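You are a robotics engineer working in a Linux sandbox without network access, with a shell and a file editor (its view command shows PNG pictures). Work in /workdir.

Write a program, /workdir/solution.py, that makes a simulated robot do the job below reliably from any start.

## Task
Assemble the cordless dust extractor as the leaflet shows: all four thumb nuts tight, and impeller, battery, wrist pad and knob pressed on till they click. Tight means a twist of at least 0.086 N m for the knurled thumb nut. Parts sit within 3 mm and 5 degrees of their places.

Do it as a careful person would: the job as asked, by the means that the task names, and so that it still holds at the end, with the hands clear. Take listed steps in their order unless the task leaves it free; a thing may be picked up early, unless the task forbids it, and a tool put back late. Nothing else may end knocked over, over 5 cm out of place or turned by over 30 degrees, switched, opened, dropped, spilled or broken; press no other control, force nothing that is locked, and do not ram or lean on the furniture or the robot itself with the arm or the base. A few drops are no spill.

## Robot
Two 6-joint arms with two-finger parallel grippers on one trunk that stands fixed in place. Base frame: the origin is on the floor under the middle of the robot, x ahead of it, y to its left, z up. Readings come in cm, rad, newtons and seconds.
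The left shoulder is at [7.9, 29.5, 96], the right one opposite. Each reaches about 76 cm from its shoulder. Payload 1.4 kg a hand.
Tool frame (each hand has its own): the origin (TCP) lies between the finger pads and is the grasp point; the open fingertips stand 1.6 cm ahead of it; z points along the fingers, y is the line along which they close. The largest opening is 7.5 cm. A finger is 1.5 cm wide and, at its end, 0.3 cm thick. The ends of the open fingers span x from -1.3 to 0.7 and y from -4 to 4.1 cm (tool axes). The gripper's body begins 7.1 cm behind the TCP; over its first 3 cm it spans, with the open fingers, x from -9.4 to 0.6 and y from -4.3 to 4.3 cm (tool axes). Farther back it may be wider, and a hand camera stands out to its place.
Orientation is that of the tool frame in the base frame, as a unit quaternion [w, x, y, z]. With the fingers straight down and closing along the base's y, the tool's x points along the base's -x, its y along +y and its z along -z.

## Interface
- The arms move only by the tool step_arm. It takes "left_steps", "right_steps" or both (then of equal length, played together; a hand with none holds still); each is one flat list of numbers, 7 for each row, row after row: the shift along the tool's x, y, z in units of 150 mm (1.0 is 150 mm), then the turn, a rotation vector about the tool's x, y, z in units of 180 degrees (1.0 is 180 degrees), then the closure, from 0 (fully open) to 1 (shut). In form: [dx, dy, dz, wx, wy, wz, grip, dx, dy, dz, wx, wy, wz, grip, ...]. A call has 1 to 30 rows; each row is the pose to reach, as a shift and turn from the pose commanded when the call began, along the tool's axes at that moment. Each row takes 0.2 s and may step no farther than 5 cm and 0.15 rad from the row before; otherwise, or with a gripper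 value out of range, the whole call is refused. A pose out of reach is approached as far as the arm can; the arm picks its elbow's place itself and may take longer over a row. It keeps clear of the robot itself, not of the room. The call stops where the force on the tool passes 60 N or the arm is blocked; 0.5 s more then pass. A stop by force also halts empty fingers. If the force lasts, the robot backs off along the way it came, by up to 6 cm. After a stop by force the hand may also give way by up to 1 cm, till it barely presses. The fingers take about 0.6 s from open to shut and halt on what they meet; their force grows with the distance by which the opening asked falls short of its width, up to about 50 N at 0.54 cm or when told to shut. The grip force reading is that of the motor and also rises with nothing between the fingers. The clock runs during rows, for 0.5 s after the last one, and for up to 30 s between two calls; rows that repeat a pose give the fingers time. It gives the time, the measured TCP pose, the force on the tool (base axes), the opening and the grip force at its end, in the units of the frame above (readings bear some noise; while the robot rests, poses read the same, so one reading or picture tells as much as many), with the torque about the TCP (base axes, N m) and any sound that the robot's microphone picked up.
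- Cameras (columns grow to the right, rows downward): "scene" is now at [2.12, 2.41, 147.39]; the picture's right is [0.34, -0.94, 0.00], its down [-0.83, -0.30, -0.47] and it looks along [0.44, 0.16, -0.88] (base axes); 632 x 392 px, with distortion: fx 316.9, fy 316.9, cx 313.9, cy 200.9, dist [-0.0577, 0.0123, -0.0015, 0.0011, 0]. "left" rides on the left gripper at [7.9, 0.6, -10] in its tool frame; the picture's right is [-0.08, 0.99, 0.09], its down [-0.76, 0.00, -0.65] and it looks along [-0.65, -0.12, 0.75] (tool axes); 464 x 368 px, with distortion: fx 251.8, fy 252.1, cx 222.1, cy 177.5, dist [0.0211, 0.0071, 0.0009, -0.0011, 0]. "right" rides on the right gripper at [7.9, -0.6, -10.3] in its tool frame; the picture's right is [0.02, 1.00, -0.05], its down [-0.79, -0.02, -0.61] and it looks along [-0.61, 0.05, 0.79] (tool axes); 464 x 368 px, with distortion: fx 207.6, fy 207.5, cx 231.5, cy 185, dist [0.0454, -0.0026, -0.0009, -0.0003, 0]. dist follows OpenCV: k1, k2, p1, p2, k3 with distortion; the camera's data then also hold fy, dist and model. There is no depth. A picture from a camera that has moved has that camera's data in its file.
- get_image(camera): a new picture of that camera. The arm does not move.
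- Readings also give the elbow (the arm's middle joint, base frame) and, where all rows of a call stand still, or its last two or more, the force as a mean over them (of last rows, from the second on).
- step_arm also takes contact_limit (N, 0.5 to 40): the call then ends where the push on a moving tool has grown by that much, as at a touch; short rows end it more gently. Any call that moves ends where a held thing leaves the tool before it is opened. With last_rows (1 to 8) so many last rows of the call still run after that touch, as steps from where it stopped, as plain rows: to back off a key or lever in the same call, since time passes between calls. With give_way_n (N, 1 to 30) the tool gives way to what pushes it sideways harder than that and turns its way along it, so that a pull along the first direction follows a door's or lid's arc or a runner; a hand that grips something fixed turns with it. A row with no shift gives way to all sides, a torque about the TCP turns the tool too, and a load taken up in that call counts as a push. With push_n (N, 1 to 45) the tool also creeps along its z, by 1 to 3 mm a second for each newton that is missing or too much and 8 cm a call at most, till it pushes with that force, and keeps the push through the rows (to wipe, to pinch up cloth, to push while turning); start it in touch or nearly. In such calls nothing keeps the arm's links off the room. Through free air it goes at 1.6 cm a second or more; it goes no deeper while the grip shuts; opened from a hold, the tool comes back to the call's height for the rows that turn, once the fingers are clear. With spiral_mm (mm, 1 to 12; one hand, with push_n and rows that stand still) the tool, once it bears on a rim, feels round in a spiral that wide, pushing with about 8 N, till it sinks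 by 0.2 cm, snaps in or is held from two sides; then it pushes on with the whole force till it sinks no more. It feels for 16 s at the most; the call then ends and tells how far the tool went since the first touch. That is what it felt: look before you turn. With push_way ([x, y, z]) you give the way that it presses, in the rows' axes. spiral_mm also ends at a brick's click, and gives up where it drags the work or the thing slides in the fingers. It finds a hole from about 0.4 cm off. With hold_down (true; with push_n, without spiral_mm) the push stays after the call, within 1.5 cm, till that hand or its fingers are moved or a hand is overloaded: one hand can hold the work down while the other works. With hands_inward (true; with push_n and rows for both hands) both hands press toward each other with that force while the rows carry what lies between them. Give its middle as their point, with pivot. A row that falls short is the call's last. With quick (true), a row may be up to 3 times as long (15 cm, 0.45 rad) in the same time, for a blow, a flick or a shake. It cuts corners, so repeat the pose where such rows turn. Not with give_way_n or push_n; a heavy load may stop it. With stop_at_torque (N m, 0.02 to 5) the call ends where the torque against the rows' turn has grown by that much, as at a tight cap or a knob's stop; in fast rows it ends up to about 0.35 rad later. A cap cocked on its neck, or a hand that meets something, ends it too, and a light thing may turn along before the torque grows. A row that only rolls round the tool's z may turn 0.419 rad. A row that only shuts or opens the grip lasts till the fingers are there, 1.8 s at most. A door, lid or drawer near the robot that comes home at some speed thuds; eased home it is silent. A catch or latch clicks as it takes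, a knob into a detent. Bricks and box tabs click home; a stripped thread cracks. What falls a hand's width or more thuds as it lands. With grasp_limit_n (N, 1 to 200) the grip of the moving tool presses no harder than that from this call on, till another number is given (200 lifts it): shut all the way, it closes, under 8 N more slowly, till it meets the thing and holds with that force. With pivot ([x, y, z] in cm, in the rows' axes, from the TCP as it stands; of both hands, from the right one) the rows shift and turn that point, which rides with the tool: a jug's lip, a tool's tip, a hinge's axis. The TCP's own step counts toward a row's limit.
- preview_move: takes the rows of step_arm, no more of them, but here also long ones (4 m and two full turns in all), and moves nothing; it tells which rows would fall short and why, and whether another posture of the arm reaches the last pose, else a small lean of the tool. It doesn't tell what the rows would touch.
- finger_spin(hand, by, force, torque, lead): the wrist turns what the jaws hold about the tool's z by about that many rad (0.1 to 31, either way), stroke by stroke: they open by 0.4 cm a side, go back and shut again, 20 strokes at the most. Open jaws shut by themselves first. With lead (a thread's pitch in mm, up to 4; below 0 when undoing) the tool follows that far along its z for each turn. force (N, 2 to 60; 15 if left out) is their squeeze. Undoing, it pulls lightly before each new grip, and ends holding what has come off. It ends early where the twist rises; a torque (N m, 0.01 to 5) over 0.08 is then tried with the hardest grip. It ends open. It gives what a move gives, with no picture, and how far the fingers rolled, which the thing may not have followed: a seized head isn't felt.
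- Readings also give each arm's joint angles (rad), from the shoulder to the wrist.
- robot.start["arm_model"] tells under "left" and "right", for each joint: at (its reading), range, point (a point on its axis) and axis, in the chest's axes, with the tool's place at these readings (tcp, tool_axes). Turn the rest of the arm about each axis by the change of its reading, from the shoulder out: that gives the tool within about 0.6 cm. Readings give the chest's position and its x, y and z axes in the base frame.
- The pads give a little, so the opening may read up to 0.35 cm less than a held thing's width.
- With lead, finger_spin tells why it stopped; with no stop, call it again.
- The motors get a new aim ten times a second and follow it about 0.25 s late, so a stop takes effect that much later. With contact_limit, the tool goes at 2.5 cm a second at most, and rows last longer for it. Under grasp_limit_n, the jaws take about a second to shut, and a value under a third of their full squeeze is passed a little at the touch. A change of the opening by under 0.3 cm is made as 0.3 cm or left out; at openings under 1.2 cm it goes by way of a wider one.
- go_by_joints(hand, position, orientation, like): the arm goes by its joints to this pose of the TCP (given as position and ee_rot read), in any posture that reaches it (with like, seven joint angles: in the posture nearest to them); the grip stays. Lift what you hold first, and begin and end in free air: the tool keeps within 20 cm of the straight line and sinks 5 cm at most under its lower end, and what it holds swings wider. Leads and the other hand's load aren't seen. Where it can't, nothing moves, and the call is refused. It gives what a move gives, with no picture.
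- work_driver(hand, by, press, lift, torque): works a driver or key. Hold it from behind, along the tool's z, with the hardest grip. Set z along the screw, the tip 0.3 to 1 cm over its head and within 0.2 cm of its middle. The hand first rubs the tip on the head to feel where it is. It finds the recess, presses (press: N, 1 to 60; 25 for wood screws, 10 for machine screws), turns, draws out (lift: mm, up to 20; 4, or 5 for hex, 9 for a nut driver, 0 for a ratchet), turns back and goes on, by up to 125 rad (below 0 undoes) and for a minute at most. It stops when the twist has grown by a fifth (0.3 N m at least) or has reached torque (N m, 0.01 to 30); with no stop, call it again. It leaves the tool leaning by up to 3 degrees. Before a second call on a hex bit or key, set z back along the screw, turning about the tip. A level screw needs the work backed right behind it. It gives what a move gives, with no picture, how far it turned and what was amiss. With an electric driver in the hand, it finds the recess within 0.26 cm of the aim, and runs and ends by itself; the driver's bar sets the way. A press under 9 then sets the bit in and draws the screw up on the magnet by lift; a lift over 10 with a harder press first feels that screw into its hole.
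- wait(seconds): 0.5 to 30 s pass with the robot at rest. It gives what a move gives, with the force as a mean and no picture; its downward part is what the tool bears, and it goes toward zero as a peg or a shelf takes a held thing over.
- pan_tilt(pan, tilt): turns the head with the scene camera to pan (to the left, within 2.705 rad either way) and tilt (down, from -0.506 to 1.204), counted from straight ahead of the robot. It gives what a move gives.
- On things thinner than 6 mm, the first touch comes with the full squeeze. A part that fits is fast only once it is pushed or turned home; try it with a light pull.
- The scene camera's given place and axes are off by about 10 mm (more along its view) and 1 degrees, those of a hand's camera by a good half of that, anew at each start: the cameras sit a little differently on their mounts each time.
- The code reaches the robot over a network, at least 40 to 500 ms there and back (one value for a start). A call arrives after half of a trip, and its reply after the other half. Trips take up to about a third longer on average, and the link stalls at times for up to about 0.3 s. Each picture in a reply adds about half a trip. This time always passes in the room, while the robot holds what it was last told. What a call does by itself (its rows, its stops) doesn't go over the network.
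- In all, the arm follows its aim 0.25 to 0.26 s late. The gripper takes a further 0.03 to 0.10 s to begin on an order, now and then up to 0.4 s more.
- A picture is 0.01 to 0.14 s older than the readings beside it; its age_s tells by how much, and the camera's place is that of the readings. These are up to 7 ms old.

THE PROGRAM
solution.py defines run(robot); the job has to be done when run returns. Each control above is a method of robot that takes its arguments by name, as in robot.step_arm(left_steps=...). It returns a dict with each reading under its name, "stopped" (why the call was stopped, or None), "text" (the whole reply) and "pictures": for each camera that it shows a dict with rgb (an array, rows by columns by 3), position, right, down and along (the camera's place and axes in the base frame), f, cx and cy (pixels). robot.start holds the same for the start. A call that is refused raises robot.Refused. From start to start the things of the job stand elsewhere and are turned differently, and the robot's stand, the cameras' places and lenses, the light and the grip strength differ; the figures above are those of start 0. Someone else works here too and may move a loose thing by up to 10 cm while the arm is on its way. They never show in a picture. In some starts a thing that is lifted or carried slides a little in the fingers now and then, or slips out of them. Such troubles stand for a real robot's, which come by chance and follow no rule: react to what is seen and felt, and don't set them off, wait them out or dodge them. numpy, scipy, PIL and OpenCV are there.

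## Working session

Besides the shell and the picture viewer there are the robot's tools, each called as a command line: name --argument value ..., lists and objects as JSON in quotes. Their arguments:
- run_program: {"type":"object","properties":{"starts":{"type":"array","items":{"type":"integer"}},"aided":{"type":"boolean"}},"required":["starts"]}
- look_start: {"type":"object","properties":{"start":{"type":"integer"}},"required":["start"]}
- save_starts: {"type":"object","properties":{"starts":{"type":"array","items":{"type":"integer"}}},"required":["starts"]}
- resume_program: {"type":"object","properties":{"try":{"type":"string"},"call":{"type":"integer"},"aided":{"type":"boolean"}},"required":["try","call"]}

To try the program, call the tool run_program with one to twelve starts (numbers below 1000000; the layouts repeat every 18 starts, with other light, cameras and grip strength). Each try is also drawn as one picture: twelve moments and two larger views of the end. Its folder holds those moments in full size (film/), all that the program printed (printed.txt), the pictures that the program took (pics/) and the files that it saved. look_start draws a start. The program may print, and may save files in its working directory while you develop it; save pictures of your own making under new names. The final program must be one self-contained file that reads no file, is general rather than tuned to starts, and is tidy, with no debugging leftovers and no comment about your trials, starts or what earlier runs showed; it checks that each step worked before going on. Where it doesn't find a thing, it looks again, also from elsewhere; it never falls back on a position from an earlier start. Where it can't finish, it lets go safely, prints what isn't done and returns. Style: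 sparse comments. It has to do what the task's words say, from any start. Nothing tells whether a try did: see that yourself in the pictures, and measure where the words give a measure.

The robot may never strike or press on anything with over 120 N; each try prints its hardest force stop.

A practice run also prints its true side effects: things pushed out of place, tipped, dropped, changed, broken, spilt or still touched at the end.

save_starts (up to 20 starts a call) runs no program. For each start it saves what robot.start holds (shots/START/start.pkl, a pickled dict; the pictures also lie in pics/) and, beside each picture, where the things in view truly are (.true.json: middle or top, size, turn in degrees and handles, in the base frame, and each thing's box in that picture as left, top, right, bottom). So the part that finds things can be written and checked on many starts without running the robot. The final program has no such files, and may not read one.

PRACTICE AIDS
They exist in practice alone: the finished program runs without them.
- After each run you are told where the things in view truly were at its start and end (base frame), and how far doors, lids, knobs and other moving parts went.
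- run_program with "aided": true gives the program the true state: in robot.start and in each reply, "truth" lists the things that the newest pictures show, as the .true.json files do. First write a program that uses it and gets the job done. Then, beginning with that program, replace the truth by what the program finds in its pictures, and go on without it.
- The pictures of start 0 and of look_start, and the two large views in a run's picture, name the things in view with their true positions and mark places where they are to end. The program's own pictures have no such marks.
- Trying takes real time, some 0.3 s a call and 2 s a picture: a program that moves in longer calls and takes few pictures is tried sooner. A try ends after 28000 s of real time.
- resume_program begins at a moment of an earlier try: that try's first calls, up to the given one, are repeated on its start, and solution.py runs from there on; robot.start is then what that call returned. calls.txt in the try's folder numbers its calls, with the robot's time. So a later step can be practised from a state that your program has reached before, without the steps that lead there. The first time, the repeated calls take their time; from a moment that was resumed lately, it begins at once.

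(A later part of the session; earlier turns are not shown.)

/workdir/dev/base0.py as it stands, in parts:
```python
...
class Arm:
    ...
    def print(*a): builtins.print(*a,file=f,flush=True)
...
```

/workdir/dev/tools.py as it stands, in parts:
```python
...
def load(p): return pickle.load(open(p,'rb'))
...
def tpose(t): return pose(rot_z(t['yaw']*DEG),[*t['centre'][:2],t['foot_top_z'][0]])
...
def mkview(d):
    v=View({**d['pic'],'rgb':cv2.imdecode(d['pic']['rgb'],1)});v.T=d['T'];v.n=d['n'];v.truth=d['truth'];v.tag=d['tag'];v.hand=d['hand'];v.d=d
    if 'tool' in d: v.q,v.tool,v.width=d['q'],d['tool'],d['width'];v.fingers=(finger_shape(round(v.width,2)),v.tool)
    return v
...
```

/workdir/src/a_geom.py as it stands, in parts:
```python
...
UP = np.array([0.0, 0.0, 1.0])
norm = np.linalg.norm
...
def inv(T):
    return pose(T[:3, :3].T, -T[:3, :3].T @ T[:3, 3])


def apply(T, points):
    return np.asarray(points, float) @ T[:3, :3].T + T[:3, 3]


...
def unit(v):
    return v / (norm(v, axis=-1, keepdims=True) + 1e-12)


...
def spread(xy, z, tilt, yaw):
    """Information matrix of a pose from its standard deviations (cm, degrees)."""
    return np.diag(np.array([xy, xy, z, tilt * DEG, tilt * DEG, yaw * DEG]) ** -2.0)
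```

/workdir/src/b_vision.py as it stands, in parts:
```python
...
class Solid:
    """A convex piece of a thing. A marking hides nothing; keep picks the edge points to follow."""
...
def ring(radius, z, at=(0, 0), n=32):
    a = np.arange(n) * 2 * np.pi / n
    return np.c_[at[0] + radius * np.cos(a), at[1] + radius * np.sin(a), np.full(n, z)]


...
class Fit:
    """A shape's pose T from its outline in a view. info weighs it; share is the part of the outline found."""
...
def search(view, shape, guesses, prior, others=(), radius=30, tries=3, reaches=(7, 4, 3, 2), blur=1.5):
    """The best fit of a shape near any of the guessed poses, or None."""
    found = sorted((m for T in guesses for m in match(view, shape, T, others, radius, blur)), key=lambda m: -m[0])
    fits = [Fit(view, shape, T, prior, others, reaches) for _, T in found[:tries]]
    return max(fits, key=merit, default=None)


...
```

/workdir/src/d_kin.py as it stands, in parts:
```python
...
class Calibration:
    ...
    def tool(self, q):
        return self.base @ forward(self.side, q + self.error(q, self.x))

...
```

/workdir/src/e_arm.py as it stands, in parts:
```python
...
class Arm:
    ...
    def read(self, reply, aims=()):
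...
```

```bash
cd /workdir; grep -h "PECK\|blind" runs/036_start129/out.txt | awk '$1>330 && $1<575' | cut -c1-150; echo; grep -h "PECK" runs/036_start135/out.txt | awk '$1>237 && $1<321' | cut -c1-150;  echo; grep -h "PECK" runs/036_start128/out.txt | awk '$1<450' | cut -c1-150
```

```text
 370.0   blind [-0.3 -0.0 40.9 mm | 0.0 0.2 -0.4]
 370.0 PECK 0 height 4.15 [0.1 -0.9 41.5 mm | 7.2 0.6 -0.8] TRUE(2.0 -1.6 41.0 mm y39 t1)
 381.9   blind [0.8 0.8 40.0 mm | 0.2 -0.2 0.3]
 381.9 PECK 1 height 4.15 [-0.2 0.6 41.5 mm | 0.1 -0.2 0.3] TRUE(2.3 0.6 40.0 mm y40 t7)
 402.6   blind [-0.4 -1.3 41.2 mm | -0.1 0.2 0.2]
 402.6 PECK 2 height 4.18 [-0.9 -1.8 41.8 mm | -0.2 0.3 0.0] TRUE(-1.2 -1.6 40.0 mm y41 t7)
 412.5   blind [1.3 0.6 26.2 mm | 0.0 -0.3 -0.2]
 412.5 PECK 3 height 2.65 [-0.6 0.3 26.5 mm | -0.2 -0.2 -0.3] TRUE(0.1 0.9 24.0 mm y41 t6)
 491.4   blind [0.2 -0.1 40.8 mm | -0.2 0.1 -0.0]
 491.4 PECK 0 height 4.22 [-0.4 -0.7 42.2 mm | -0.2 0.1 -0.0] TRUE(1.6 -1.3 40.0 mm y-91 t7)
 502.0   blind [-0.2 0.4 42.0 mm | 0.0 0.1 -0.4]
 502.0 PECK 1 height 4.2 [-0.1 -0.5 42.0 mm | -0.0 0.1 -0.5] TRUE(1.3 -0.3 40.0 mm y-91 t7)
 513.7   blind [-0.5 -1.2 41.8 mm | -0.1 0.0 -0.2]
 513.7 PECK 2 height 4.2 [-0.9 -1.7 42.0 mm | -0.1 0.1 -0.3] TRUE(0.7 -1.6 40.0 mm y-91 t7)
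 522.0   blind [0.1 0.6 41.3 mm | -0.2 0.1 -0.1]
 522.0 PECK 3 height 4.21 [0.2 0.2 42.1 mm | -0.2 0.1 -0.4] TRUE(2.2 -0.0 40.0 mm y-91 t7)
 530.7   blind [-1.1 -2.6 40.6 mm | -0.0 0.1 -0.7]
 530.7 PECK 4 height 4.18 [-1.5 -4.0 41.8 mm | -0.1 0.1 -0.9] TRUE(0.4 -3.8 40.0 mm y-90 t7)
 539.0   blind [0.2 1.3 41.6 mm | -0.2 0.2 -0.2]
 539.0 PECK 5 height 4.2 [0.6 1.2 42.0 mm | -0.3 0.2 -0.3] TRUE(1.9 0.9 40.0 mm y-89 t7)
 554.0   blind [0.7 -0.2 41.8 mm | -0.1 -0.0 -0.4]
 554.0 PECK 6 height 4.2 [1.0 -0.8 42.1 mm | -0.1 -0.0 -0.5] TRUE(2.5 -1.0 40.0 mm y-88 t7)
 564.8   blind [-0.9 0.6 27.0 mm | 0.1 -0.1 -0.1]
 564.8 PECK 7 height 2.67 [-0.0 -1.2 26.7 mm | -19.2 -1.5 -1.6] TRUE(0.0 0.3 25.0 mm y-87 t7)

 274.4 PECK 0 height 3.91 [0.4 0.3 39.1 mm | 0.1 -0.2 0.1] TRUE(2.2 -3.0 39.0 mm y-38 t5)
 280.9 PECK 1 height 3.87 [0.1 -0.5 38.7 mm | -0.1 0.2 0.2] TRUE(2.4 -5.0 39.0 mm y-38 t6)
 291.1 PECK 2 height 3.87 [-0.9 -0.2 38.7 mm | 0.2 0.1 0.1] TRUE(2.3 -4.0 39.0 mm y-38 t6)
 302.5 PECK 3 height 3.85 [0.2 -1.0 38.5 mm | 0.1 -0.0 0.5] TRUE(2.5 -5.9 39.0 mm y-37 t6)
 315.9 PECK 4 height 2.88 [-1.9 3.6 28.8 mm | 0.5 0.2 0.1] TRUE(1.1 -1.0 29.0 mm y-38 t7)

 192.5 PECK 0 height 4.12 [1.3 0.4 41.2 mm | -0.0 0.0 0.2] TRUE(0.4 1.8 40.0 mm y11 t7)
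 203.0 PECK 1 height 4.11 [0.8 0.5 41.1 mm | 0.2 -0.4 -0.1] TRUE(-0.4 2.5 40.0 mm y11 t8)
 216.8 PECK 2 height 4.11 [1.4 0.5 41.1 mm | 0.3 -0.3 -0.3] TRUE(0.4 1.8 40.0 mm y11 t7)
 234.7 PECK 3 height 2.57 [0.8 0.0 25.7 mm | -0.5 -0.2 0.1] TRUE(-0.1 -0.3 25.0 mm y11 t7)
 281.8 PECK 0 height 4.13 [1.3 1.1 41.3 mm | 0.3 0.1 -0.2] TRUE(1.2 -0.5 40.0 mm y-37 t7)
 293.8 PECK 1 height 2.48 [0.8 -0.2 24.8 mm | 0.2 0.5 1.0] TRUE(-0.3 -0.6 23.0 mm y-36 t7)
 344.5 PECK 0 height 4.08 [0.2 -0.4 40.8 mm | 0.1 -0.0 -0.0] TRUE(-1.3 1.9 40.0 mm y-32 t6)
 351.1 PECK 1 height 4.08 [0.5 -0.3 40.8 mm | 0.0 -0.2 0.4] TRUE(-1.3 1.9 40.0 mm y-32 t6)
 374.8 PECK 2 height 4.04 [0.8 0.9 40.4 mm | 0.0 0.1 -0.0] TRUE(-1.0 -0.9 40.0 mm y-31 t11)
 394.5 PECK 3 height 4.02 [-0.9 0.2 40.2 mm | -0.1 -0.3 -0.0] TRUE(-3.0 -1.9 39.0 mm y-31 t12)
 414.0 PECK 4 height 4.09 [4.5 1.0 40.9 mm | -0.3 -0.8 -0.1] TRUE(1.9 -0.6 39.0 mm y-29 t16)
 429.3 PECK 5 height 4.05 [-2.3 -1.5 40.5 mm | -0.9 -0.4 0.2] TRUE(-5.0 -2.9 39.0 mm y-28 t17)
 440.1 PECK 6 height 3.37 [2.8 0.6 33.7 mm | 0.4 -0.7 0.4] TRUE(0.3 0.6 32.0 mm y-28 t16)
```

```bash
cd /workdir; cat > /tmp/pk.py <<'E'
exec(open('/workdir/dev/tools.py').read())
import re
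rows=[]
for run in sorted(glob.glob('runs/03[3-6]_start*')):
    try: lines=open(run+'/out.txt').read().split('\n')
    except Exception: continue
    step=None;P=[]
    for l in lines:
        w=l.split()
        if len(w)>2 and w[1]=='STEP': step=int(w[2])
        if len(w)>2 and w[1]=='PECK' and step is not None and step<4 and 'TRUE' in l:
            b=[float(x) for x in re.search(r'\[(.*?) mm',l)[1].split()]; t=[float(x) for x in re.search(r'TRUE\((.*?) mm',l)[1].split()]
            P.append((float(w[0]),int(w[2]),b,t,int(re.search(r' t(\d+)\)',l)[1])))
    P=[p for p in P if p[2][2]>36]
    if not P: continue
    V=[]
    with open(run+'/log.pk','rb') as f:
        while True:
            try: d=pickle.load(f)
            except Exception: break
            if d['clock']>P[-1][0]+1: break
            if d['kind']=='view' and 'tool' in d: V.append(d)
    for c,k,b,t,tilt in P:
        d=min(V,key=lambda d:abs(d['clock']-c)); ch=[x for x in d['truth'] if 'chassis' in x['name']]
        if not ch: continue
        C=tpose(ch[0]); ray=C[:3,:3].T@(apply(d['tool'],[0,0,1.2])-d['T'][:3,3])
        u=unit(ray[:2]); e=np.array(t[:2])-b[:2]
        rows.append((run[5:],k,b[2],t[2],e@u,u[0]*e[1]-u[1]*e[0],norm(ray[:2])/-ray[2],tilt))
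for r in rows: print(r[0],r[1],'z %.1f %.0f along %.1f lat %.1f slope %.1f t%d'%r[2:], ' pred %.1f'%((r[2]-40.8)*r[6]))
E
python3 /tmp/pk.py
```

```text
033_start76 0 z 38.0 39 along -1.5 lat 1.1 slope 0.3 t1  pred -0.8
033_start82 0 z 40.3 40 along 0.7 lat -2.1 slope 1.9 t0  pred -0.9
033_start82 1 z 40.0 40 along 0.2 lat -1.2 slope 1.9 t0  pred -1.5
033_start82 2 z 39.2 40 along 0.5 lat -0.9 slope 1.9 t0  pred -3.1
033_start82 3 z 38.7 40 along 1.1 lat -1.1 slope 1.9 t0  pred -4.0
033_start82 0 z 38.3 39 along -2.9 lat -1.8 slope 2.9 t6  pred -7.2
033_start82 1 z 37.7 39 along -2.7 lat -0.5 slope 2.9 t5  pred -8.8
034_start103 0 z 38.0 38 along -0.1 lat -0.0 slope 0.5 t0  pred -1.3
034_start103 1 z 38.1 38 along -0.1 lat -0.2 slope 0.5 t1  pred -1.3
034_start86 0 z 38.9 36 along 3.0 lat -0.2 slope 2.6 t17  pred -4.9
034_start86 1 z 37.8 38 along -0.5 lat 0.5 slope -67.7 t6  pred 203.1
034_start86 2 z 40.8 40 along -7.2 lat -0.6 slope -6.0 t3  pred -0.0
034_start86 3 z 40.4 40 along -6.6 lat -0.2 slope -6.1 t3  pred 2.5
034_start86 4 z 40.9 40 along -6.8 lat 0.3 slope -6.3 t3  pred -0.6
034_start86 5 z 40.1 40 along -6.7 lat -0.3 slope -6.3 t3  pred 4.4
034_start90 0 z 38.6 37 along 2.0 lat 2.0 slope 2.7 t16  pred -6.0
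034_start99 0 z 41.7 40 along 1.2 lat -1.1 slope 1.5 t7  pred 1.4
034_start99 1 z 39.9 40 along 2.3 lat -1.8 slope 1.5 t5  pred -1.4
034_start99 0 z 40.5 40 along 1.2 lat -0.6 slope 1.5 t5  pred -0.4
035_start119 0 z 41.4 40 along 3.4 lat -1.7 slope 2.1 t3  pred 1.2
035_start119 1 z 41.0 39 along 1.2 lat -1.7 slope 2.5 t10  pred 0.5
035_start119 2 z 39.5 39 along 1.2 lat -1.4 slope 2.5 t7  pred -3.2
035_start119 3 z 40.1 39 along -1.6 lat -0.5 slope 2.6 t10  pred -1.8
035_start123 0 z 37.7 38 along -2.9 lat -0.3 slope 2.5 t166  pred -7.7
035_start123 1 z 37.2 40 along -2.2 lat -0.1 slope 1.5 t177  pred -5.5
036_start128 0 z 41.2 40 along -0.6 lat 1.6 slope 1.8 t7  pred 0.7
036_start128 1 z 41.1 40 along -0.8 lat 2.2 slope 1.8 t8  pred 0.5
036_start128 2 z 41.1 40 along -0.7 lat 1.5 slope 1.8 t7  pred 0.5
036_start128 0 z 41.3 40 along -0.8 lat -1.4 slope 2.1 t7  pred 1.0
036_start128 0 z 40.8 40 along -1.0 lat 2.6 slope 2.6 t6  pred 0.0
036_start128 1 z 40.8 40 along -1.3 lat 2.5 slope 2.6 t6  pred 0.0
036_start128 2 z 40.4 40 along -2.0 lat -1.5 slope 2.4 t11  pred -1.0
036_start128 3 z 40.2 39 along -2.4 lat -1.8 slope 2.5 t12  pred -1.5
036_start128 4 z 40.9 39 along -2.8 lat -1.2 slope 2.7 t16  pred 0.3
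036_start128 5 z 40.5 39 along -2.9 lat -1.0 slope 2.6 t17  pred -0.8
036_start129 0 z 40.8 39 along -0.3 lat 2.0 slope 1.9 t8  pred 0.0
036_start129 0 z 41.5 41 along 0.1 lat 2.0 slope 1.7 t1  pred 1.2
036_start129 1 z 41.5 40 along -0.7 lat 2.4 slope 2.3 t7  pred 1.6
036_start129 2 z 41.8 40 along -0.1 lat -0.3 slope 2.0 t7  pred 2.0
036_start129 0 z 42.2 40 along 0.2 lat 2.1 slope 1.0 t7  pred 1.4
036_start129 1 z 42.0 40 along -0.5 lat 1.3 slope 1.0 t7  pred 1.2
036_start129 2 z 42.0 40 along -0.4 lat 1.6 slope 1.0 t7  pred 1.2
036_start129 3 z 42.1 40 along -0.2 lat 2.0 slope 1.0 t7  pred 1.3
036_start129 4 z 41.8 40 along -0.5 lat 1.8 slope 1.0 t7  pred 1.0
036_start129 5 z 42.0 40 along 0.1 lat 1.3 slope 1.0 t7  pred 1.2
036_start129 6 z 42.1 40 along -0.1 lat 1.5 slope 1.0 t7  pred 1.3
036_start133 0 z 39.9 39 along -2.4 lat -0.5 slope 2.6 t8  pred -2.3
036_start133 1 z 39.8 39 along -2.4 lat -1.4 slope 2.4 t7  pred -2.4
036_start135 0 z 37.6 37 along -2.8 lat -0.6 slope 1.5 t7  pred -4.8
036_start135 0 z 39.1 39 along -3.8 lat 0.2 slope 1.9 t5  pred -3.3
036_start135 1 z 38.7 39 along -5.0 lat 0.4 slope 1.9 t6  pred -4.0
036_start135 2 z 38.7 39 along -4.9 lat -0.7 slope 1.9 t6  pred -4.1
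036_start135 3 z 38.5 39 along -5.4 lat 0.6 slope 1.9 t6  pred -4.4
036_start136 0 z 41.0 39 along -1.6 lat -0.7 slope 2.8 t8  pred 0.6
```

```bash
cd /workdir; grep -h "held\|base" runs/036_start129/out.txt | awk '$1>478 && $1<503' | cut -c1-150; grep -h "held\|base" runs/036_start128/out.txt | awk '$1>335 && $1<352' | cut -c1-150; grep -h "held\|base" runs/036_start135/out.txt | awk '$1>265 && $1<282' | cut -c1-150
```

```text
 479.4   held 94 damper 0.81 43 [0.4 -1.7 -0.9 mm | 7.6 -1.0 -2.1]
 479.4   base 94 0.95 310 [0.2 -0.3 1.3 mm | -0.1 0.0 0.0]
 488.0   held 95 damper 0.69 41 [0.0 -0.0 -0.0 mm | 0.0 0.0 0.0]
 488.0   base 95 0.92 311 [-0.0 0.1 1.0 mm | -0.0 0.1 0.1]
 491.4   held 96 damper 0.75 44 [-0.0 -0.0 0.0 mm | -0.0 0.0 0.0]
 491.4   base 96 0.95 302 [-0.3 0.9 -0.4 mm | 0.0 0.1 0.0]
 493.4   held 98 damper 0.69 40 [-0.1 0.1 0.0 mm | 0.0 0.0 0.0]
 493.4   base 98 0.91 339 [0.6 -0.4 0.7 mm | 0.0 0.0 -0.1]
 496.6   held 99 damper 0.73 43 [-0.0 0.1 0.0 mm | 0.0 0.0 0.0]
 496.6   base 99 0.94 318 [-0.2 -0.3 0.2 mm | -0.0 0.1 0.3]
 498.4   held 100 damper 0.73 43 [0.0 -0.0 -0.0 mm | -0.0 0.0 0.0]
 498.4   base 100 0.95 324 [-0.1 0.0 0.2 mm | -0.0 0.0 -0.2]
 502.0   held 101 damper 0.69 41 [-0.2 0.1 0.0 mm | 0.0 0.0 0.0]
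 502.0   base 101 0.94 289 [-0.7 0.2 0.1 mm | -0.0 0.1 0.1]
 340.5   held 66 damper 0.68 19 [0.4 -0.4 -0.3 mm | 0.0 -0.0 -0.0]
 340.5   base 66 0.96 203 [-0.2 0.1 -0.2 mm | 0.1 0.0 0.0]
 344.5   held 67 damper 0.66 19 [0.0 -0.4 -0.0 mm | 0.0 -0.0 -0.0]
 344.5   base 67 0.87 224 [-0.4 0.4 -0.8 mm | 0.0 0.2 0.1]
 347.1   held 69 damper 0.64 18 [-0.3 0.3 0.2 mm | 0.0 -0.0 -0.0]
 347.1   base 69 0.96 198 [0.4 -0.5 0.4 mm | 0.1 -0.0 0.0]
 351.1   held 70 damper 0.64 18 [0.3 -0.3 -0.2 mm | 0.0 -0.0 -0.0]
 351.1   base 70 0.85 217 [-0.3 0.7 -1.0 mm | 0.1 0.2 -0.2]
 265.8   held 50 damper 0.83 19 [0.1 -0.7 1.1 mm | -0.3 5.5 0.1]
 265.8   base 50 1.0 251 [-0.8 -1.9 -0.3 mm | -0.2 -0.1 -0.2]
 269.3   held 51 damper 0.87 20 [-0.1 1.7 0.1 mm | -0.0 0.0 0.0]
 269.3   base 51 1.0 218 [-0.4 0.4 0.2 mm | -0.2 -0.1 -0.1]
 271.1   held 52 damper 0.86 18 [0.1 0.1 -0.0 mm | -0.0 -0.0 0.0]
 271.1   base 52 1.0 215 [0.1 -0.0 0.3 mm | -0.1 -0.1 -0.0]
 274.4   held 53 damper 0.91 21 [-0.3 -0.6 0.2 mm | 0.0 0.0 -0.0]
 274.4   base 53 1.0 223 [-0.5 -0.2 -1.1 mm | -0.2 0.1 0.1]
 276.2   held 55 damper 0.48 11 [-0.3 -0.6 0.2 mm | 0.0 -0.0 -0.0]
 276.2   base 55 1.0 190 [0.3 0.0 -0.2 mm | -0.1 -0.1 0.2]
 277.6   held 56 damper 0.7 16 [-0.1 -0.1 0.1 mm | 0.0 -0.0 -0.0]
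 277.6   base 56 1.0 215 [0.1 0.5 -0.2 mm | -0.1 -0.1 -0.2]
 280.9   held 57 damper 0.83 19 [-0.1 0.1 0.0 mm | 0.0 -0.0 0.0]
 280.9   base 57 1.0 232 [-0.5 -0.2 -1.1 mm | -0.3 0.0 0.0]
```

```bash
cd /workdir; dev/multi 036 129:95,96 128:66,67 135:52,53 size=400 r=45 cols=3 2>&1 | tail -2
```

```text
(no output)
```

View /workdir/v/a.png

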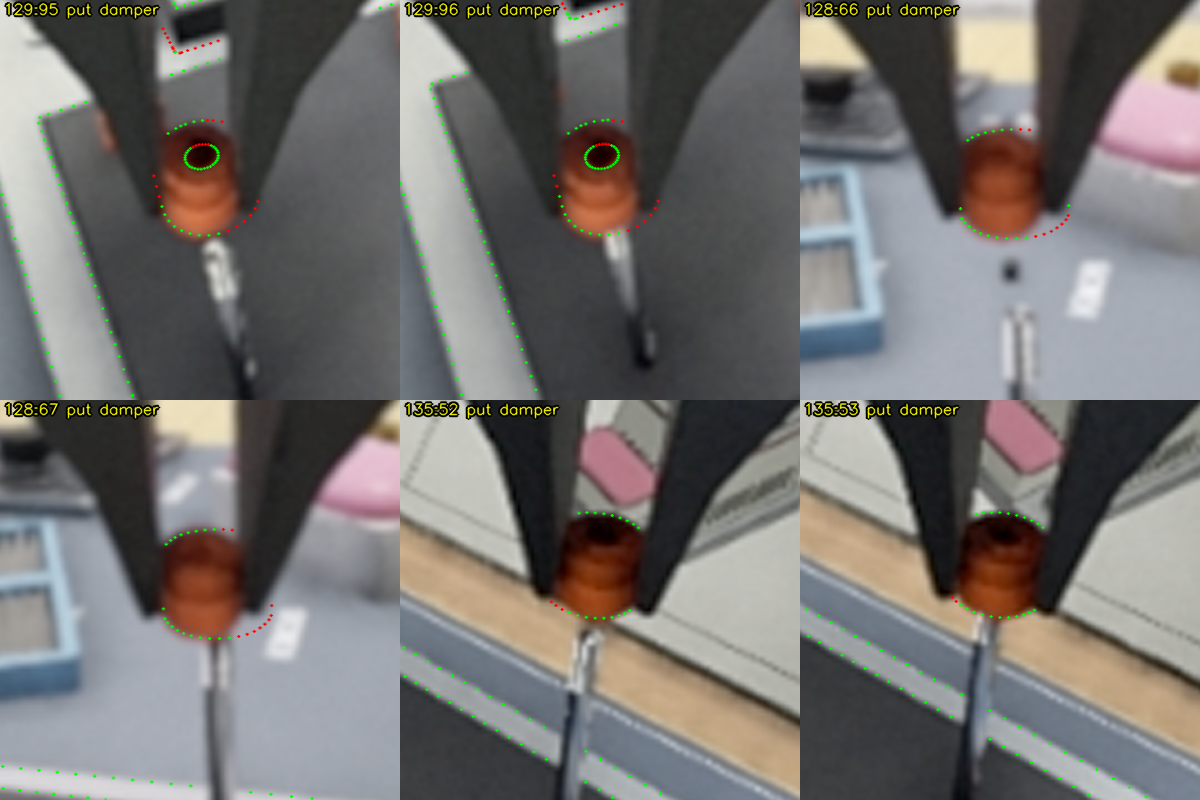

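```bash
cd /workdir; sed -n '/^class Solid/,/^class Fit/p' src/b_vision.py; grep -n "def turned" -A10 src/*.py | cut -c1-170; grep -n "def finger_shape" -A10 src/*.py | cut -c1-170; grep -h "gripped" runs/036_start12[89]/out.txt | head -12 | cut -c1-60; sed -n '/^class Thing/,$p' src/c_parts.py
```

```text
class Solid:
    """A convex piece of a thing. A marking hides nothing; keep picks the edge points to follow."""

    def __init__(self, corners, paint="plain", marking=False, keep=None, step=0.2):
        corners = np.asarray(corners, float)
        self.paint = PAINT_NAMES.index(paint)
        self.marking = marking
        hull = ConvexHull(corners)
        self.planes = np.unique(hull.equations.round(5), axis=0)
        self.centre = corners.mean(0)
        self.radius = norm(corners - self.centre, axis=1).max()
        edges = []
        for i, (face, neighbours) in enumerate(zip(hull.simplices, hull.neighbors)):
            for k, j in enumerate(neighbours):
                one, other = hull.equations[i, :3], hull.equations[j, :3]
                if j > i and one @ other < 0.9999:
                    a, b = corners[np.delete(face, k)]
                    n = max(1, round(norm(b - a) / step)) if norm(b - a) > 0.03 else 0
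                    edges += [(a + (b - a) * (m + 0.5) / n, unit(b - a), one, other) for m in range(n)]
        self.edges = np.array(edges)
        if paint == "plain":
            self.edges = self.edges[:0]
        elif keep is not None:
            self.edges = self.edges[keep(*self.edges[:, 0].T)]

    def moved(self, T):
        other = copy.copy(self)
        other.centre, other.planes = apply(T, self.centre), self.planes @ inv(T)
        other.edges = self.edges @ T[:3, :3].T + np.outer([1, 0, 0, 0], T[:3, 3])
        return other

    def hit(self, eye, rays):
        """How far along each unit ray from eye this solid begins (inf where it is missed)."""
        reach = np.full(len(rays), np.inf)
        to_centre = self.centre - eye
        near = to_centre @ to_centre - (rays @ to_centre) ** 2 < self.radius ** 2
        if near.any():
            slope = rays[near] @ self.planes[:, :3].T + 1e-12
            t = -(self.planes[:, :3] @ eye + self.planes[:, 3]) / slope
            enter, leave = np.where(slope < 0, t, 0).max(1), np.where(slope > 0, t, np.inf).min(1)
            reach[near] = np.where(enter < leave, enter, np.inf)
        return reach


def ring(radius, z, at=(0, 0), n=32):
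    a = np.arange(n) * 2 * np.pi / n
    return np.c_[at[0] + radius * np.cos(a), at[1] + radius * np.sin(a), np.full(n, z)]


def oblong(hx, hy, z, at=(0, 0), corner=0.0):
    a = np.linspace(0, np.pi / 2, 5 if corner else 1)
    quarter = np.c_[hx - corner + corner * np.cos(a), hy - corner + corner * np.sin(a)]
    xy = np.vstack([quarter * s for s in itertools.product((1, -1), repeat=2)]) + at
    return np.c_[xy, np.full(len(xy), z)]


def turned(profile, paint, n=32, **more):
    return Solid(np.vstack([ring(radius, z, n=n) for radius, z in profile]), paint, **more)


def rounded(profile, paint, **more):
    return Solid(np.vstack([oblong(hx, hy, z, corner=corner) for hx, hy, corner, z in profile]), paint, **more)


def spot(radius, z, paint, at=(0, 0), n=16, **more):
    return drum(radius, z - 0.01, z, paint, at, n, marking=True, **more)


def patch(hx, hy, z, paint, at=(0, 0), corner=0.0, **more):
    return block(hx, hy, z - 0.01, z, paint, at, corner, marking=True, **more)


def drum(radius, z0, z1, paint="plain", at=(0, 0), n=32, **more):
    return Solid(np.vstack([ring(radius, z0, at, n), ring(radius, z1, at, n)]), paint, **more)


def block(hx, hy, z0, z1, paint="plain", at=(0, 0), corner=0.0, **more):
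    return Solid(np.vstack([oblong(hx, hy, z0, at, corner), oblong(hx, hy, z1, at, corner)]), paint, **more)


class View:
    """A picture with its lens; T is the pose of the camera in the frame that things are given in."""

    def __init__(self, picture):
        self.rgb = np.asarray(picture["rgb"], np.float32)
        self.focal = np.array([picture["f"], picture.get("fy", picture["f"])])
        self.middle = np.array([picture["cx"], picture["cy"]])
        self.dist = np.asarray(picture.get("dist", np.zeros(5)), float)
        u, _, vt = np.linalg.svd(np.c_[picture["right"], picture["down"], picture["along"]])
        self.given = pose(u @ vt, picture["position"])
        self.T = self.given
        self.slopes, self.fingers = {}, ([], np.eye(4))
        self.size = np.array(self.rgb.shape[1::-1])

    def project(self, points):
        c = (np.asarray(points, float) - self.T[:3, 3]) @ self.T[:3, :3]
        depth = np.maximum(c[..., 2], 1e-3)
        x, y = np.clip(c[..., 0] / depth, -2, 2), np.clip(c[..., 1] / depth, -2, 2)
        k1, k2, p1, p2, k3 = self.dist
        r2 = np.minimum(x * x + y * y, 2.6)
        k = 1 + r2 * (k1 + r2 * (k2 + r2 * k3))
        bent = np.stack([x * k + 2 * p1 * x * y + p2 * (r2 + 2 * x * x),
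                         y * k + p1 * (r2 + 2 * y * y) + 2 * p2 * x * y], -1)
        return bent * self.focal + self.middle

    def rays(self, pixels):
        flat = ((np.asarray(pixels, float) - self.middle) / self.focal).reshape(-1, 1, 2)
        xy = cv2.undistortPoints(flat, np.eye(3), self.dist)[:, 0]
        return unit(np.c_[xy, np.ones(len(xy))]) @ self.T[:3, :3].T

    def on_level(self, pixels, z):
        rays = self.rays(pixels)
        return self.T[:3, 3] + rays * ((z - self.T[2, 3]) / np.minimum(rays[:, 2:], -1e-3))

    def inside(self, pixels, margin=3):
        return ((pixels > margin) & (pixels < self.size - 1 - margin)).all(-1)

    def sample(self, pixels, image=None):
        grid = np.asarray(pixels, np.float32)
        return cv2.remap(self.rgb if image is None else image, grid, None, cv2.INTER_CUBIC,
                         borderMode=cv2.BORDER_REPLICATE)


def first_hit(eye, rays, bodies):
    """Distance to, and paint of, the nearest solid of bodies (pairs of shape and pose) on each ray."""
    reach, paint = np.full(len(rays), np.inf), np.full(len(rays), -1)
    for shape, T in bodies:
        local_eye, local_rays = (eye - T[:3, 3]) @ T[:3, :3], rays @ T[:3, :3]
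        for solid in shape:
            if not solid.marking:
                t = solid.hit(local_eye, local_rays)
                paint[t < reach] = solid.paint
                reach = np.minimum(reach, t)
    return reach, paint


def outline(view, shape, T, others=()):
    """The visible outline of a shape: its own points, their outward pixel normals and their paints."""
    eye = apply(inv(T), view.T[:3, 3])
    rows = []
    for solid in shape:
        p, along, one, other = solid.edges.transpose(1, 0, 2)
        sight = p - eye
        rim = (one * sight).sum(1) * (other * sight).sum(1) < 0
        out = unit(np.cross(along[rim], sight[rim]))
        out *= np.sign((out * (p[rim] - solid.centre)).sum(1))[:, None]
        rows.append(np.c_[p[rim], along[rim], out, np.tile([solid.paint, solid.marking], (rim.sum(), 1))])
    rows = np.vstack(rows)
    rows = rows[view.inside(view.project(apply(T, rows[:, :3])), 5)]
    p, along, out, paint, marking = rows[:, :3], rows[:, 3:6], rows[:, 6:9], rows[:, 9].astype(int), rows[:, 10] > 0
    depth = norm(p - eye, axis=1)
    pixel = (depth / view.focal[0])[:, None]
    seen = np.ones(len(p), bool)
    glaring = [solid for solid in shape if solid.paint == MIRROR]
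    for offset, bodies in ((2.0, [(shape, T), *others]), (0.1, [(shape, T)]), (-2.0, [(glaring, T), *others])):
        reach, behind = first_hit(view.T[:3, 3], unit(p + offset * pixel * out - eye) @ T[:3, :3].T, bodies)
        seen &= reach > depth - 0.1 - 3 * abs(offset) * pixel[:, 0]
        if offset > 0:
            seen &= (behind != paint) | marking
    p, along, out = p[seen], along[seen], out[seen]
    at = view.project(apply(T, p))
    tangent = unit(view.project(apply(T, p + 0.01 * along)) - at)
    normal = tangent[:, ::-1] * [1, -1]
    normal *= np.sign((normal * (view.project(apply(T, p + 0.01 * out)) - at)).sum(1))[:, None]
    return p, normal, paint[seen]


def edge_strength(view, at, normal, paint, steps):
    """How much each step along each normal looks like the edge of that paint (grey levels a pixel)."""
    line = at[:, None] + normal[:, None] * np.r_[steps[0] - 0.5, steps, steps[-1] + 0.5][:, None]
    side = (normal[:, ::-1] * [0.8, -0.8])[:, None]
    colour = (view.sample(line - side) + view.sample(line) + view.sample(line + side)) / 3
    fall = colour[:, :-2] - colour[:, 2:]
    strength = np.einsum("nsc,nc->ns", fall, PAINT_MIX[paint])
    strength[paint == MIRROR] = norm(fall[paint == MIRROR], axis=2) / 2
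    return strength


def find_edges(view, at, normal, paint, reach):
    steps = np.arange(-reach - 1, reach + 1.01, 0.5)
    strength = edge_strength(view, at, normal, paint, steps)
    a, b, c = strength[:, :-2], strength[:, 1:-1], strength[:, 2:]
    merit = np.sqrt(np.maximum(b, 0)) * (b >= a) * (b > c) * np.exp(-0.5 * (steps[1:-1] / reach) ** 2)
    n, k = np.arange(len(at)), merit.argmax(1)
    a, b, c = a[n, k], b[n, k], c[n, k]
    offset = steps[k + 1] + 0.25 * np.clip((a - c) / np.minimum(a - 2 * b + c, -1e-6), -1, 1)
    return offset, np.clip((b - 2) / 8, 0, 1) * (merit[n, k] > 0)


class Fit:
src/b_vision.py:70:def turned(profile, paint, n=32, **more):
src/b_vision.py-71-    return Solid(np.vstack([ring(radius, z, n=n) for radius, z in profile]), paint, **more)
src/b_vision.py-72-
src/b_vision.py-73-
src/b_vision.py-74-def rounded(profile, paint, **more):
src/b_vision.py-75-    return Solid(np.vstack([oblong(hx, hy, z, corner=corner) for hx, hy, corner, z in profile]), paint, **more)
src/b_vision.py-76-
src/b_vision.py-77-
src/b_vision.py-78-def spot(radius, z, paint, at=(0, 0), n=16, **more):
src/b_vision.py-79-    return drum(radius, z - 0.01, z, paint, at, n, marking=True, **more)
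src/b_vision.py-80-
--
src/h_hands.py:236:    def turned_to_suit(self, arm, T, rise):
src/h_hands.py-237-        """Of the poses that are alike to T for the held thing, the turn that is easiest on the arm."""
src/h_hands.py-238-        thing, boxes = arm.held, self.obstacles(arm)
src/h_hands.py-239-        strains = [self.strain(arm, T @ turn @ inv(thing.grip), thing.hold.letting_go, boxes, rise, 0.4) for turn in thing.kind.turns]
src/h_hands.py-240-        if min(strains) == np.inf:
src/h_hands.py-241-            raise Trouble(f"the {thing.kind.name} cannot be put there as it is held")
src/h_hands.py-242-        return thing.kind.turns[np.argmin(strains)]
src/h_hands.py-243-
src/h_hands.py-244-    def set_down(self, arm, goal):
src/h_hands.py-245-        """Lands the tool at goal and lets go."""
src/h_hands.py-246-        rise = arm.held.kind.headroom
src/c_parts.py:21:def finger_shape(width):
src/c_parts.py-22-    cuts = [[(x, y + width / 2, z) for x in xs for y in ys] for z, xs, ys in (
src/c_parts.py-23-        (1.37, (-0.61, 0.64), (0, 0.276)), (-1.34, (-2.88, 0.65), (0.068, 0.758)), (-5.3, (-6.95, 0.666), (0.483, 2.41)))]
src/c_parts.py-24-    shape = []
src/c_parts.py-25-    for s in (1, -1):
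src/c_parts.py-26-        tip, knuckle, root = np.array(cuts) * [1, s, 1]
src/c_parts.py-27-        shape += [Solid([*tip, *knuckle], "dark", step=0.15),
src/c_parts.py-28-                  Solid([*knuckle, *root], "dark", keep=lambda x, y, z: (x > 0) & (z > -4.5) | (z > -2), step=0.15)]
src/c_parts.py-29-    return shape + [block(5.2, 5.5, -10, -5.3, at=(-4.4, 0), step=5)]
src/c_parts.py-30-
src/c_parts.py-31-
 124.8   gripped 0.34 26.1 [0.3 0.2 0.4 mm | 0.0 -0.0 0.0]
 166.6   gripped 0.95 15.9 [-0.2 -0.1 -0.1 mm | -0.0 0.1 -0.
 256.0   gripped 0.99 9.2 [-0.1 -0.3 0.0 mm | -0.1 0.0 -0.0]
 315.4   gripped 0.99 14.2 [0.6 -0.3 0.2 mm | -0.1 -0.1 -0.0
 475.6   gripped 0.95 15.7 [0.0 0.0 0.0 mm | 0.0 -0.0 0.0]
 526.5   gripped 0.87 19.2 [0.4 0.2 0.8 mm | 0.0 -0.1 0.0]
 590.1   gripped 2.36 35.9 [1.0 -0.2 0.5 mm | -0.0 -0.2 0.0]
 626.9   gripped 2.09 41.1 [0.0 0.0 0.0 mm | 0.0 0.0 0.0]
 692.6   gripped 0.57 27.2 [-0.0 -0.1 -0.0 mm | -0.0 0.0 -0.
 746.1   gripped 0.57 27.1 [-0.0 -0.0 -0.0 mm | -0.0 0.0 -0.
 779.5   gripped 1.67 20.3 [0.2 0.3 0.7 mm | 0.1 -0.1 0.0]
1131.5   gripped 1.63 18.0 [0.7 -0.0 0.8 mm | -0.0 -0.1 -0.0
class Thing:
    """T is where it lies, as seen from eye. Held by hold, it has the pose grip in the tool; fitted, seat on the chassis."""
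    kind: Kind
    T: np.ndarray
    eye: np.ndarray = None
    hold: Hold = None
    grip: np.ndarray = None
    seat: np.ndarray = None
    tries: int = 0
    turned: float = 0.0
    drag: float = 0.15

    @property
    def body(self):
        return self.kind.shape, self.T

    @property
    def middle(self):
        return apply(self.T, [0, 0, self.kind.size[2] / 2])

    @property
    def lying(self):
        return self.kind.small and 0.3 < tilt_of(self.T) < 2.8

    def fills(self, width):
        return max(self.hold.width - self.hold.give - self.kind.give, 0.08) < width < self.hold.width + 0.3
```

```bash
cd /workdir; grep -n "def dev_fit" -A3 dev/hooks.py | cut -c1-260; cat > /tmp/hd.py <<'E'
exec(open('/workdir/dev/tools.py').read())
out=[]
for run in sorted(glob.glob('runs/03[56]_start*')):
    V={};F={}
    try: f=open(run+'/log.pk','rb')
    except Exception: continue
    while True:
        try: d=pickle.load(f)
        except Exception: break
        if 'frame' in d['tag']: break
        if d['tag']!='put damper': continue
        if d['kind']=='view' and 'tool' in d and d['width']<1.2: V[d['n']]=d
        if d['kind']=='fit': F.setdefault(d['n'],[]).append(d)
    last=-99
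    for n,d in V.items():
        if len(F.get(n,[]))==2 and d['truth'] and d['clock']-last>25:
            last=d['clock'];out.append((run,d,F[n]))
print(len(out)); pickle.dump(out,open('/tmp/hd.pk','wb'))
E
python3 /tmp/hd.py; cat > /tmp/hd2.py <<'E'
exec(open('/workdir/dev/tools.py').read())
D=load('/tmp/hd.pk')
def dshape(S,hole=.23):
    wall = np.vstack([ring(r, z) for r, z in ((0.63, 0), (0.7, 0.07), (0.7, 0.93), (0.63, 1))])
    h = np.vstack([ring(hole, z) for z in (0.92, 0.93)])
    return [Solid(wall @ S, "orange"), Solid(h @ S, "dark", marking=True)]
VV=[(mkview(d),d,F) for run,d,F in D]
def ev(extra,sx,sz=1,verbose=False):
    R=[]
    for v,d,F in VV:
        T=F[0]['T'];C=F[1]['T']; a=(inv(v.tool)@T)[1,:3]; b=np.cross(a,UP)
        S=np.eye(3) if extra is None else np.eye(3)-(1-(v.width+extra)/1.4)*np.outer(a,a)+(sx-1)*np.outer(b,b)+(sz-1)*np.outer(UP,UP)
        g=inv(v.tool)@T; g[1,3]=0
        fit=Fit(v,dshape(S),v.tool@g,spread(0.5,0.01,0.2,0.1),[v.fingers],(6,4,2,2))
        ch=[x for x in d['truth'] if 'chassis' in x['name']]; dm=[x for x in d['truth'] if 'damper' in x['name']]
        if not ch or not dm: continue
        t=max(dm,key=lambda x:x['centre'][2]); tr=apply(inv(tpose(ch[0])),t['centre'])
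        e=C[:3,:3]@(tr-apply(inv(C)@fit.T,[0,0,.5])); ray=unit(fit.T[:3,3]-v.T[:3,3]); lat=unit(np.cross(UP,ray))
        R.append((e@lat*10,e@np.cross(ray,lat)*10,fit.share,fit.count,apply(inv(v.tool)@fit.T,[0,0,.5])[1]*10))
        if verbose: print(d['n'],d['hand'],np.round(R[-1],2))
    R=np.array(R); R=R[abs(R[:,:2]).max(1)<6]
    print(extra,sx,sz,len(R),'lat rms %.2f vert mean %.2f sd %.2f share %.2f count %.1f'%(np.sqrt((R[:,0]**2).mean()),R[:,1].mean(),R[:,1].std(),R[:,2].mean(),R[:,3].mean()))
ev(None,1)
for e,sx,sz in ((0,1,1),(.08,1,1),(.16,1,1),(.08,1.1,1),(.08,.9,1),(.08,1.2,1),(.08,1,1.08),(.08,1.1,1.08),(0.08,1,.95)): ev(e,sx,sz)
E
python3 /tmp/hd2.py
```

```text
26:def dev_fit(view, kind, fit):
27-    if fit and hasattr(fit, 'points'): keep('fit', n=view.n, name=kind.name, T=fit.T, points=fit.points, miss=fit.miss, trust=fit.trust)
28-class Counted:
29-    def __init__(s, robot, n=0): s.robot, s.n, s.start, s.Refused = robot, n, robot.start, robot.Refused
48
None 1 1 48 lat rms 1.45 vert mean -0.55 sd 0.43 share 0.71 count 20.4
0 1 1 48 lat rms 0.60 vert mean -0.50 sd 0.45 share 0.91 count 30.3
0.08 1 1 48 lat rms 0.60 vert mean -0.55 sd 0.45 share 0.90 count 28.6
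0.16 1 1 48 lat rms 0.74 vert mean -0.58 sd 0.45 share 0.83 count 25.1
0.08 1.1 1 48 lat rms 0.67 vert mean -0.79 sd 0.47 share 0.77 count 23.8
0.08 0.9 1 48 lat rms 0.59 vert mean -0.41 sd 0.46 share 0.86 count 27.8
0.08 1.2 1 48 lat rms 0.71 vert mean -1.09 sd 0.47 share 0.61 count 19.0
0.08 1 1.08 48 lat rms 0.67 vert mean -0.48 sd 0.48 share 0.67 count 20.6
0.08 1.1 1.08 48 lat rms 0.64 vert mean -0.83 sd 0.46 share 0.57 count 16.9
0.08 1 0.95 48 lat rms 0.59 vert mean -0.69 sd 0.45 share 0.84 count 29.0
```

```bash
cd /workdir; grep -n "def nut_shape" -B1 -A8 src/c_parts.py; grep -n "def slide_to" -A5 src/*.py; grep -v "^ *[0-9.]* *call" runs/036_start131/out.txt | awk '$1>=333 && $1<=372' | cut -c1-160 | head -30;  grep -v "^ *[0-9.]* *call" runs/037_start128/out.txt | awk '$1>=1635 && $1<=1690' | grep -v "trim" | cut -c1-160 | head -24
```

```text
54-
55:def nut_shape():
56-    return [drum(0.48, 0, 0.36, "brass", step=0.1), drum(0.87, 0.36, 1.28, "brass", keep=lambda x, y, z: z < 1.25, step=0.1),
57-            drum(0.84, 1.27, 1.28, "mirror"), spot(0.21, 1.28, "dark", n=32), spot(0.21, 0.01, "dark", n=24)]
58-
59-
60-def battery_shape():
61-    levels = [(3.445 - d, 1.835 - d, 0.49 - d, h) for d, z in ((0.42, 0), (0.12, 0.12), (0, 0.42)) for h in (z, 1.9 - z)]
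62-    return [rounded(levels, "blue"), patch(2.53, 1.33, 1.9, "light")]
63-
src/g_eyes.py:14:def slide_to(T, z, eye):
src/g_eyes.py-15-    """T moved along the line of sight to the height z."""
src/g_eyes.py-16-    ray = T[:3, 3] - eye
src/g_eyes.py-17-    return shift(*ray * (z - T[2, 3]) / ray[2]) @ T
src/g_eyes.py-18-
src/g_eyes.py-19-
 333.0   base 53 0.92 448 [1.0 -0.0 0.5 mm | -0.1 -0.1 0.1]
 333.0 CONFIRM 53 damper (0.96, 50, 0.06, 0.0) TRUE(-0.2 0.4 -0.0 mm y169 t0)
 333.0 CHECKPOINT s04 call 153
 333.0 STEP 4 fan frame real 604
 333.0   base 54 0.93 450 [0.0 0.0 0.5 mm | -0.1 -0.1 -0.0]
 333.0 CONFIRM 54 damper (1.0, 19, 0.08, 0.0) TRUE(-0.2 -0.2 -0.0 mm y8 t0)
 333.0 travel left (43.17 -4.18 86.93 | -0.2 -9.9 y-91.3) short 0.0 ends 1.26 4.48
 337.1 travel left (38.53 -7.46 86.93 | 8.9 -19.8 y-128.5) short 0.0 ends 4.85 5.04
 341.9   base 55 1.0 525 [-0.9 1.0 0.0 mm | 0.1 -0.0 0.3]
 341.9 CONFIRM 55 damper (0.89, 55, 0.06, 0.0) TRUE(-0.2 -0.2 -0.0 mm y8 t0)
 341.9   base 57 0.99 407 [0.7 0.0 0.2 mm | -0.0 0.0 -0.6]
 341.9 CONFIRM 57 damper (0.77, 48, 0.03, 0.0) TRUE(0.0 0.6 -0.0 mm y-101 t0)
 341.9   base 58 0.99 407 [-0.0 0.0 0.3 mm | -0.0 0.0 -0.0]
 341.9 CONFIRM 58 damper (0.81, 51, 0.07, 0.0) TRUE(0.6 0.5 -0.0 mm y-76 t0)
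 341.9   base 59 0.99 408 [-0.0 0.0 0.2 mm | -0.0 0.0 0.0]
 341.9 CONFIRM 59 damper (0.67, 35, 0.04, 0.0) TRUE(-0.2 0.4 -0.0 mm y169 t0)
 341.9 plan 3.45 1.53
 341.9 PICK fan frame left (53.17 8.03 74.89 | -0.0 0.0 y55.0) pitch 25.02 0.0
 341.9 travel left (52.71 8.20 80.60 | 22.8 -8.3 y-20.0) short 0.0 ends 4.75 1.48
 349.2   loose 60 fan frame (0.85, 275, '[-2.1 -0.5 0.4 mm | 0.1 0.5 -0.2]')
 349.2     rest 0.13 [0.0 0.0 0.0 mm | 0.1 0.4 0.0]
 349.2   line_up [7.7 -5.8 -0.0 mm | -1.7 -2.9 0.1] height 3.52 elbow 1.36
 353.9    trim [-0.9 -0.2 0.0 mm | 0.1 0.0 -0.1] [ 0.8  17.    0.    3.2  -0.46 -0.13]
 353.9   loose 61 fan frame (0.84, 234, '[0.5 -0.4 -0.0 mm | 0.0 -0.0 0.0]')
 353.9     rest 0.1 [0.0 0.0 0.0 mm | 0.1 0.4 0.0]
 353.9   line_up [-0.3 -0.5 0.0 mm | 0.1 -0.0 -0.0] height 0.86 elbow 1.39
 356.9   dipped [-0.0 0.7 -1.5 mm | -0.0 0.1 0.0]
 359.3   gripped 2.72 39.4 [0.0 -0.0 0.0 mm | -0.0 -0.0 -0.0]
 359.3 TROUBLE the fingers missed the fan frame
 364.1 travel left (25.91 47.94 97.65 | 4.7 3.2 y34.4) short 0.0 ends 3.24 12.02
1635.0 CHECKPOINT s08 call 851
1635.0 STEP 8 thumb nut real 1076
1635.0 plan 10.37 1.84
1635.0 PICK thumb nut right (71.15 -30.22 77.38 | -0.0 0.0 y-0.1) pitch 40.04 0.0
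1635.0 travel left (25.91 47.94 97.65 | 4.7 3.2 y34.4) short 0.0 ends 1.74 12.12
1648.3 travel right (70.41 -30.22 81.79 | 36.9 -0.1 y-0.1) short 0.0 ends 12.04 1.62
1652.8   loose 232 thumb nut (0.91, 106, '[-7.6 -0.1 0.0 mm | -0.0 0.0 -0.0]')
1652.8     over 0.52 0.46
1652.8   line_up [1.6 -0.2 0.0 mm | 0.1 -2.3 0.1] height 3.0 elbow 0.67
1657.0   loose 233 thumb nut (0.76, 58, '[1.3 -1.0 2.3 mm | 0.0 -0.0 -0.0]')
1657.0     over 0.59 0.77
1657.0   line_up [4.5 -0.5 0.0 mm | -0.0 -0.0 0.0] height 0.14 elbow 0.79
1661.6   loose 234 thumb nut (0.85, 70, '[-6.2 -0.3 1.7 mm | 0.0 -0.0 0.0]')
1661.6     over 0.62 0.7
1661.6   line_up [-1.1 -0.2 0.0 mm | 0.0 -0.0 -0.0] height 1.22 elbow 0.71
1663.8   dipped [1.5 0.1 0.2 mm | -0.0 -0.0 0.0]
1666.0   gripped 1.67 17.9 [-0.4 0.0 0.7 mm | 0.0 0.0 -0.0]
1667.5 SET DOWN thumb nut (35.92 14.97 77.38 | 0.0 0.0 y45.0)
1667.5 travel right (35.57 14.62 81.79 | 26.1 26.1 y44.9) short 0.0 ends 1.94 2.75
1680.7 plan 3.69 1.84
1680.7 PICK thumb nut left (35.78 14.67 77.30 | 0.4 0.7 y45.0) pitch 25.56 0.0
1680.7 travel right (25.91 -47.94 97.65 | 4.7 -3.2 y-34.4) short 0.0 ends 1.36 12.12
```

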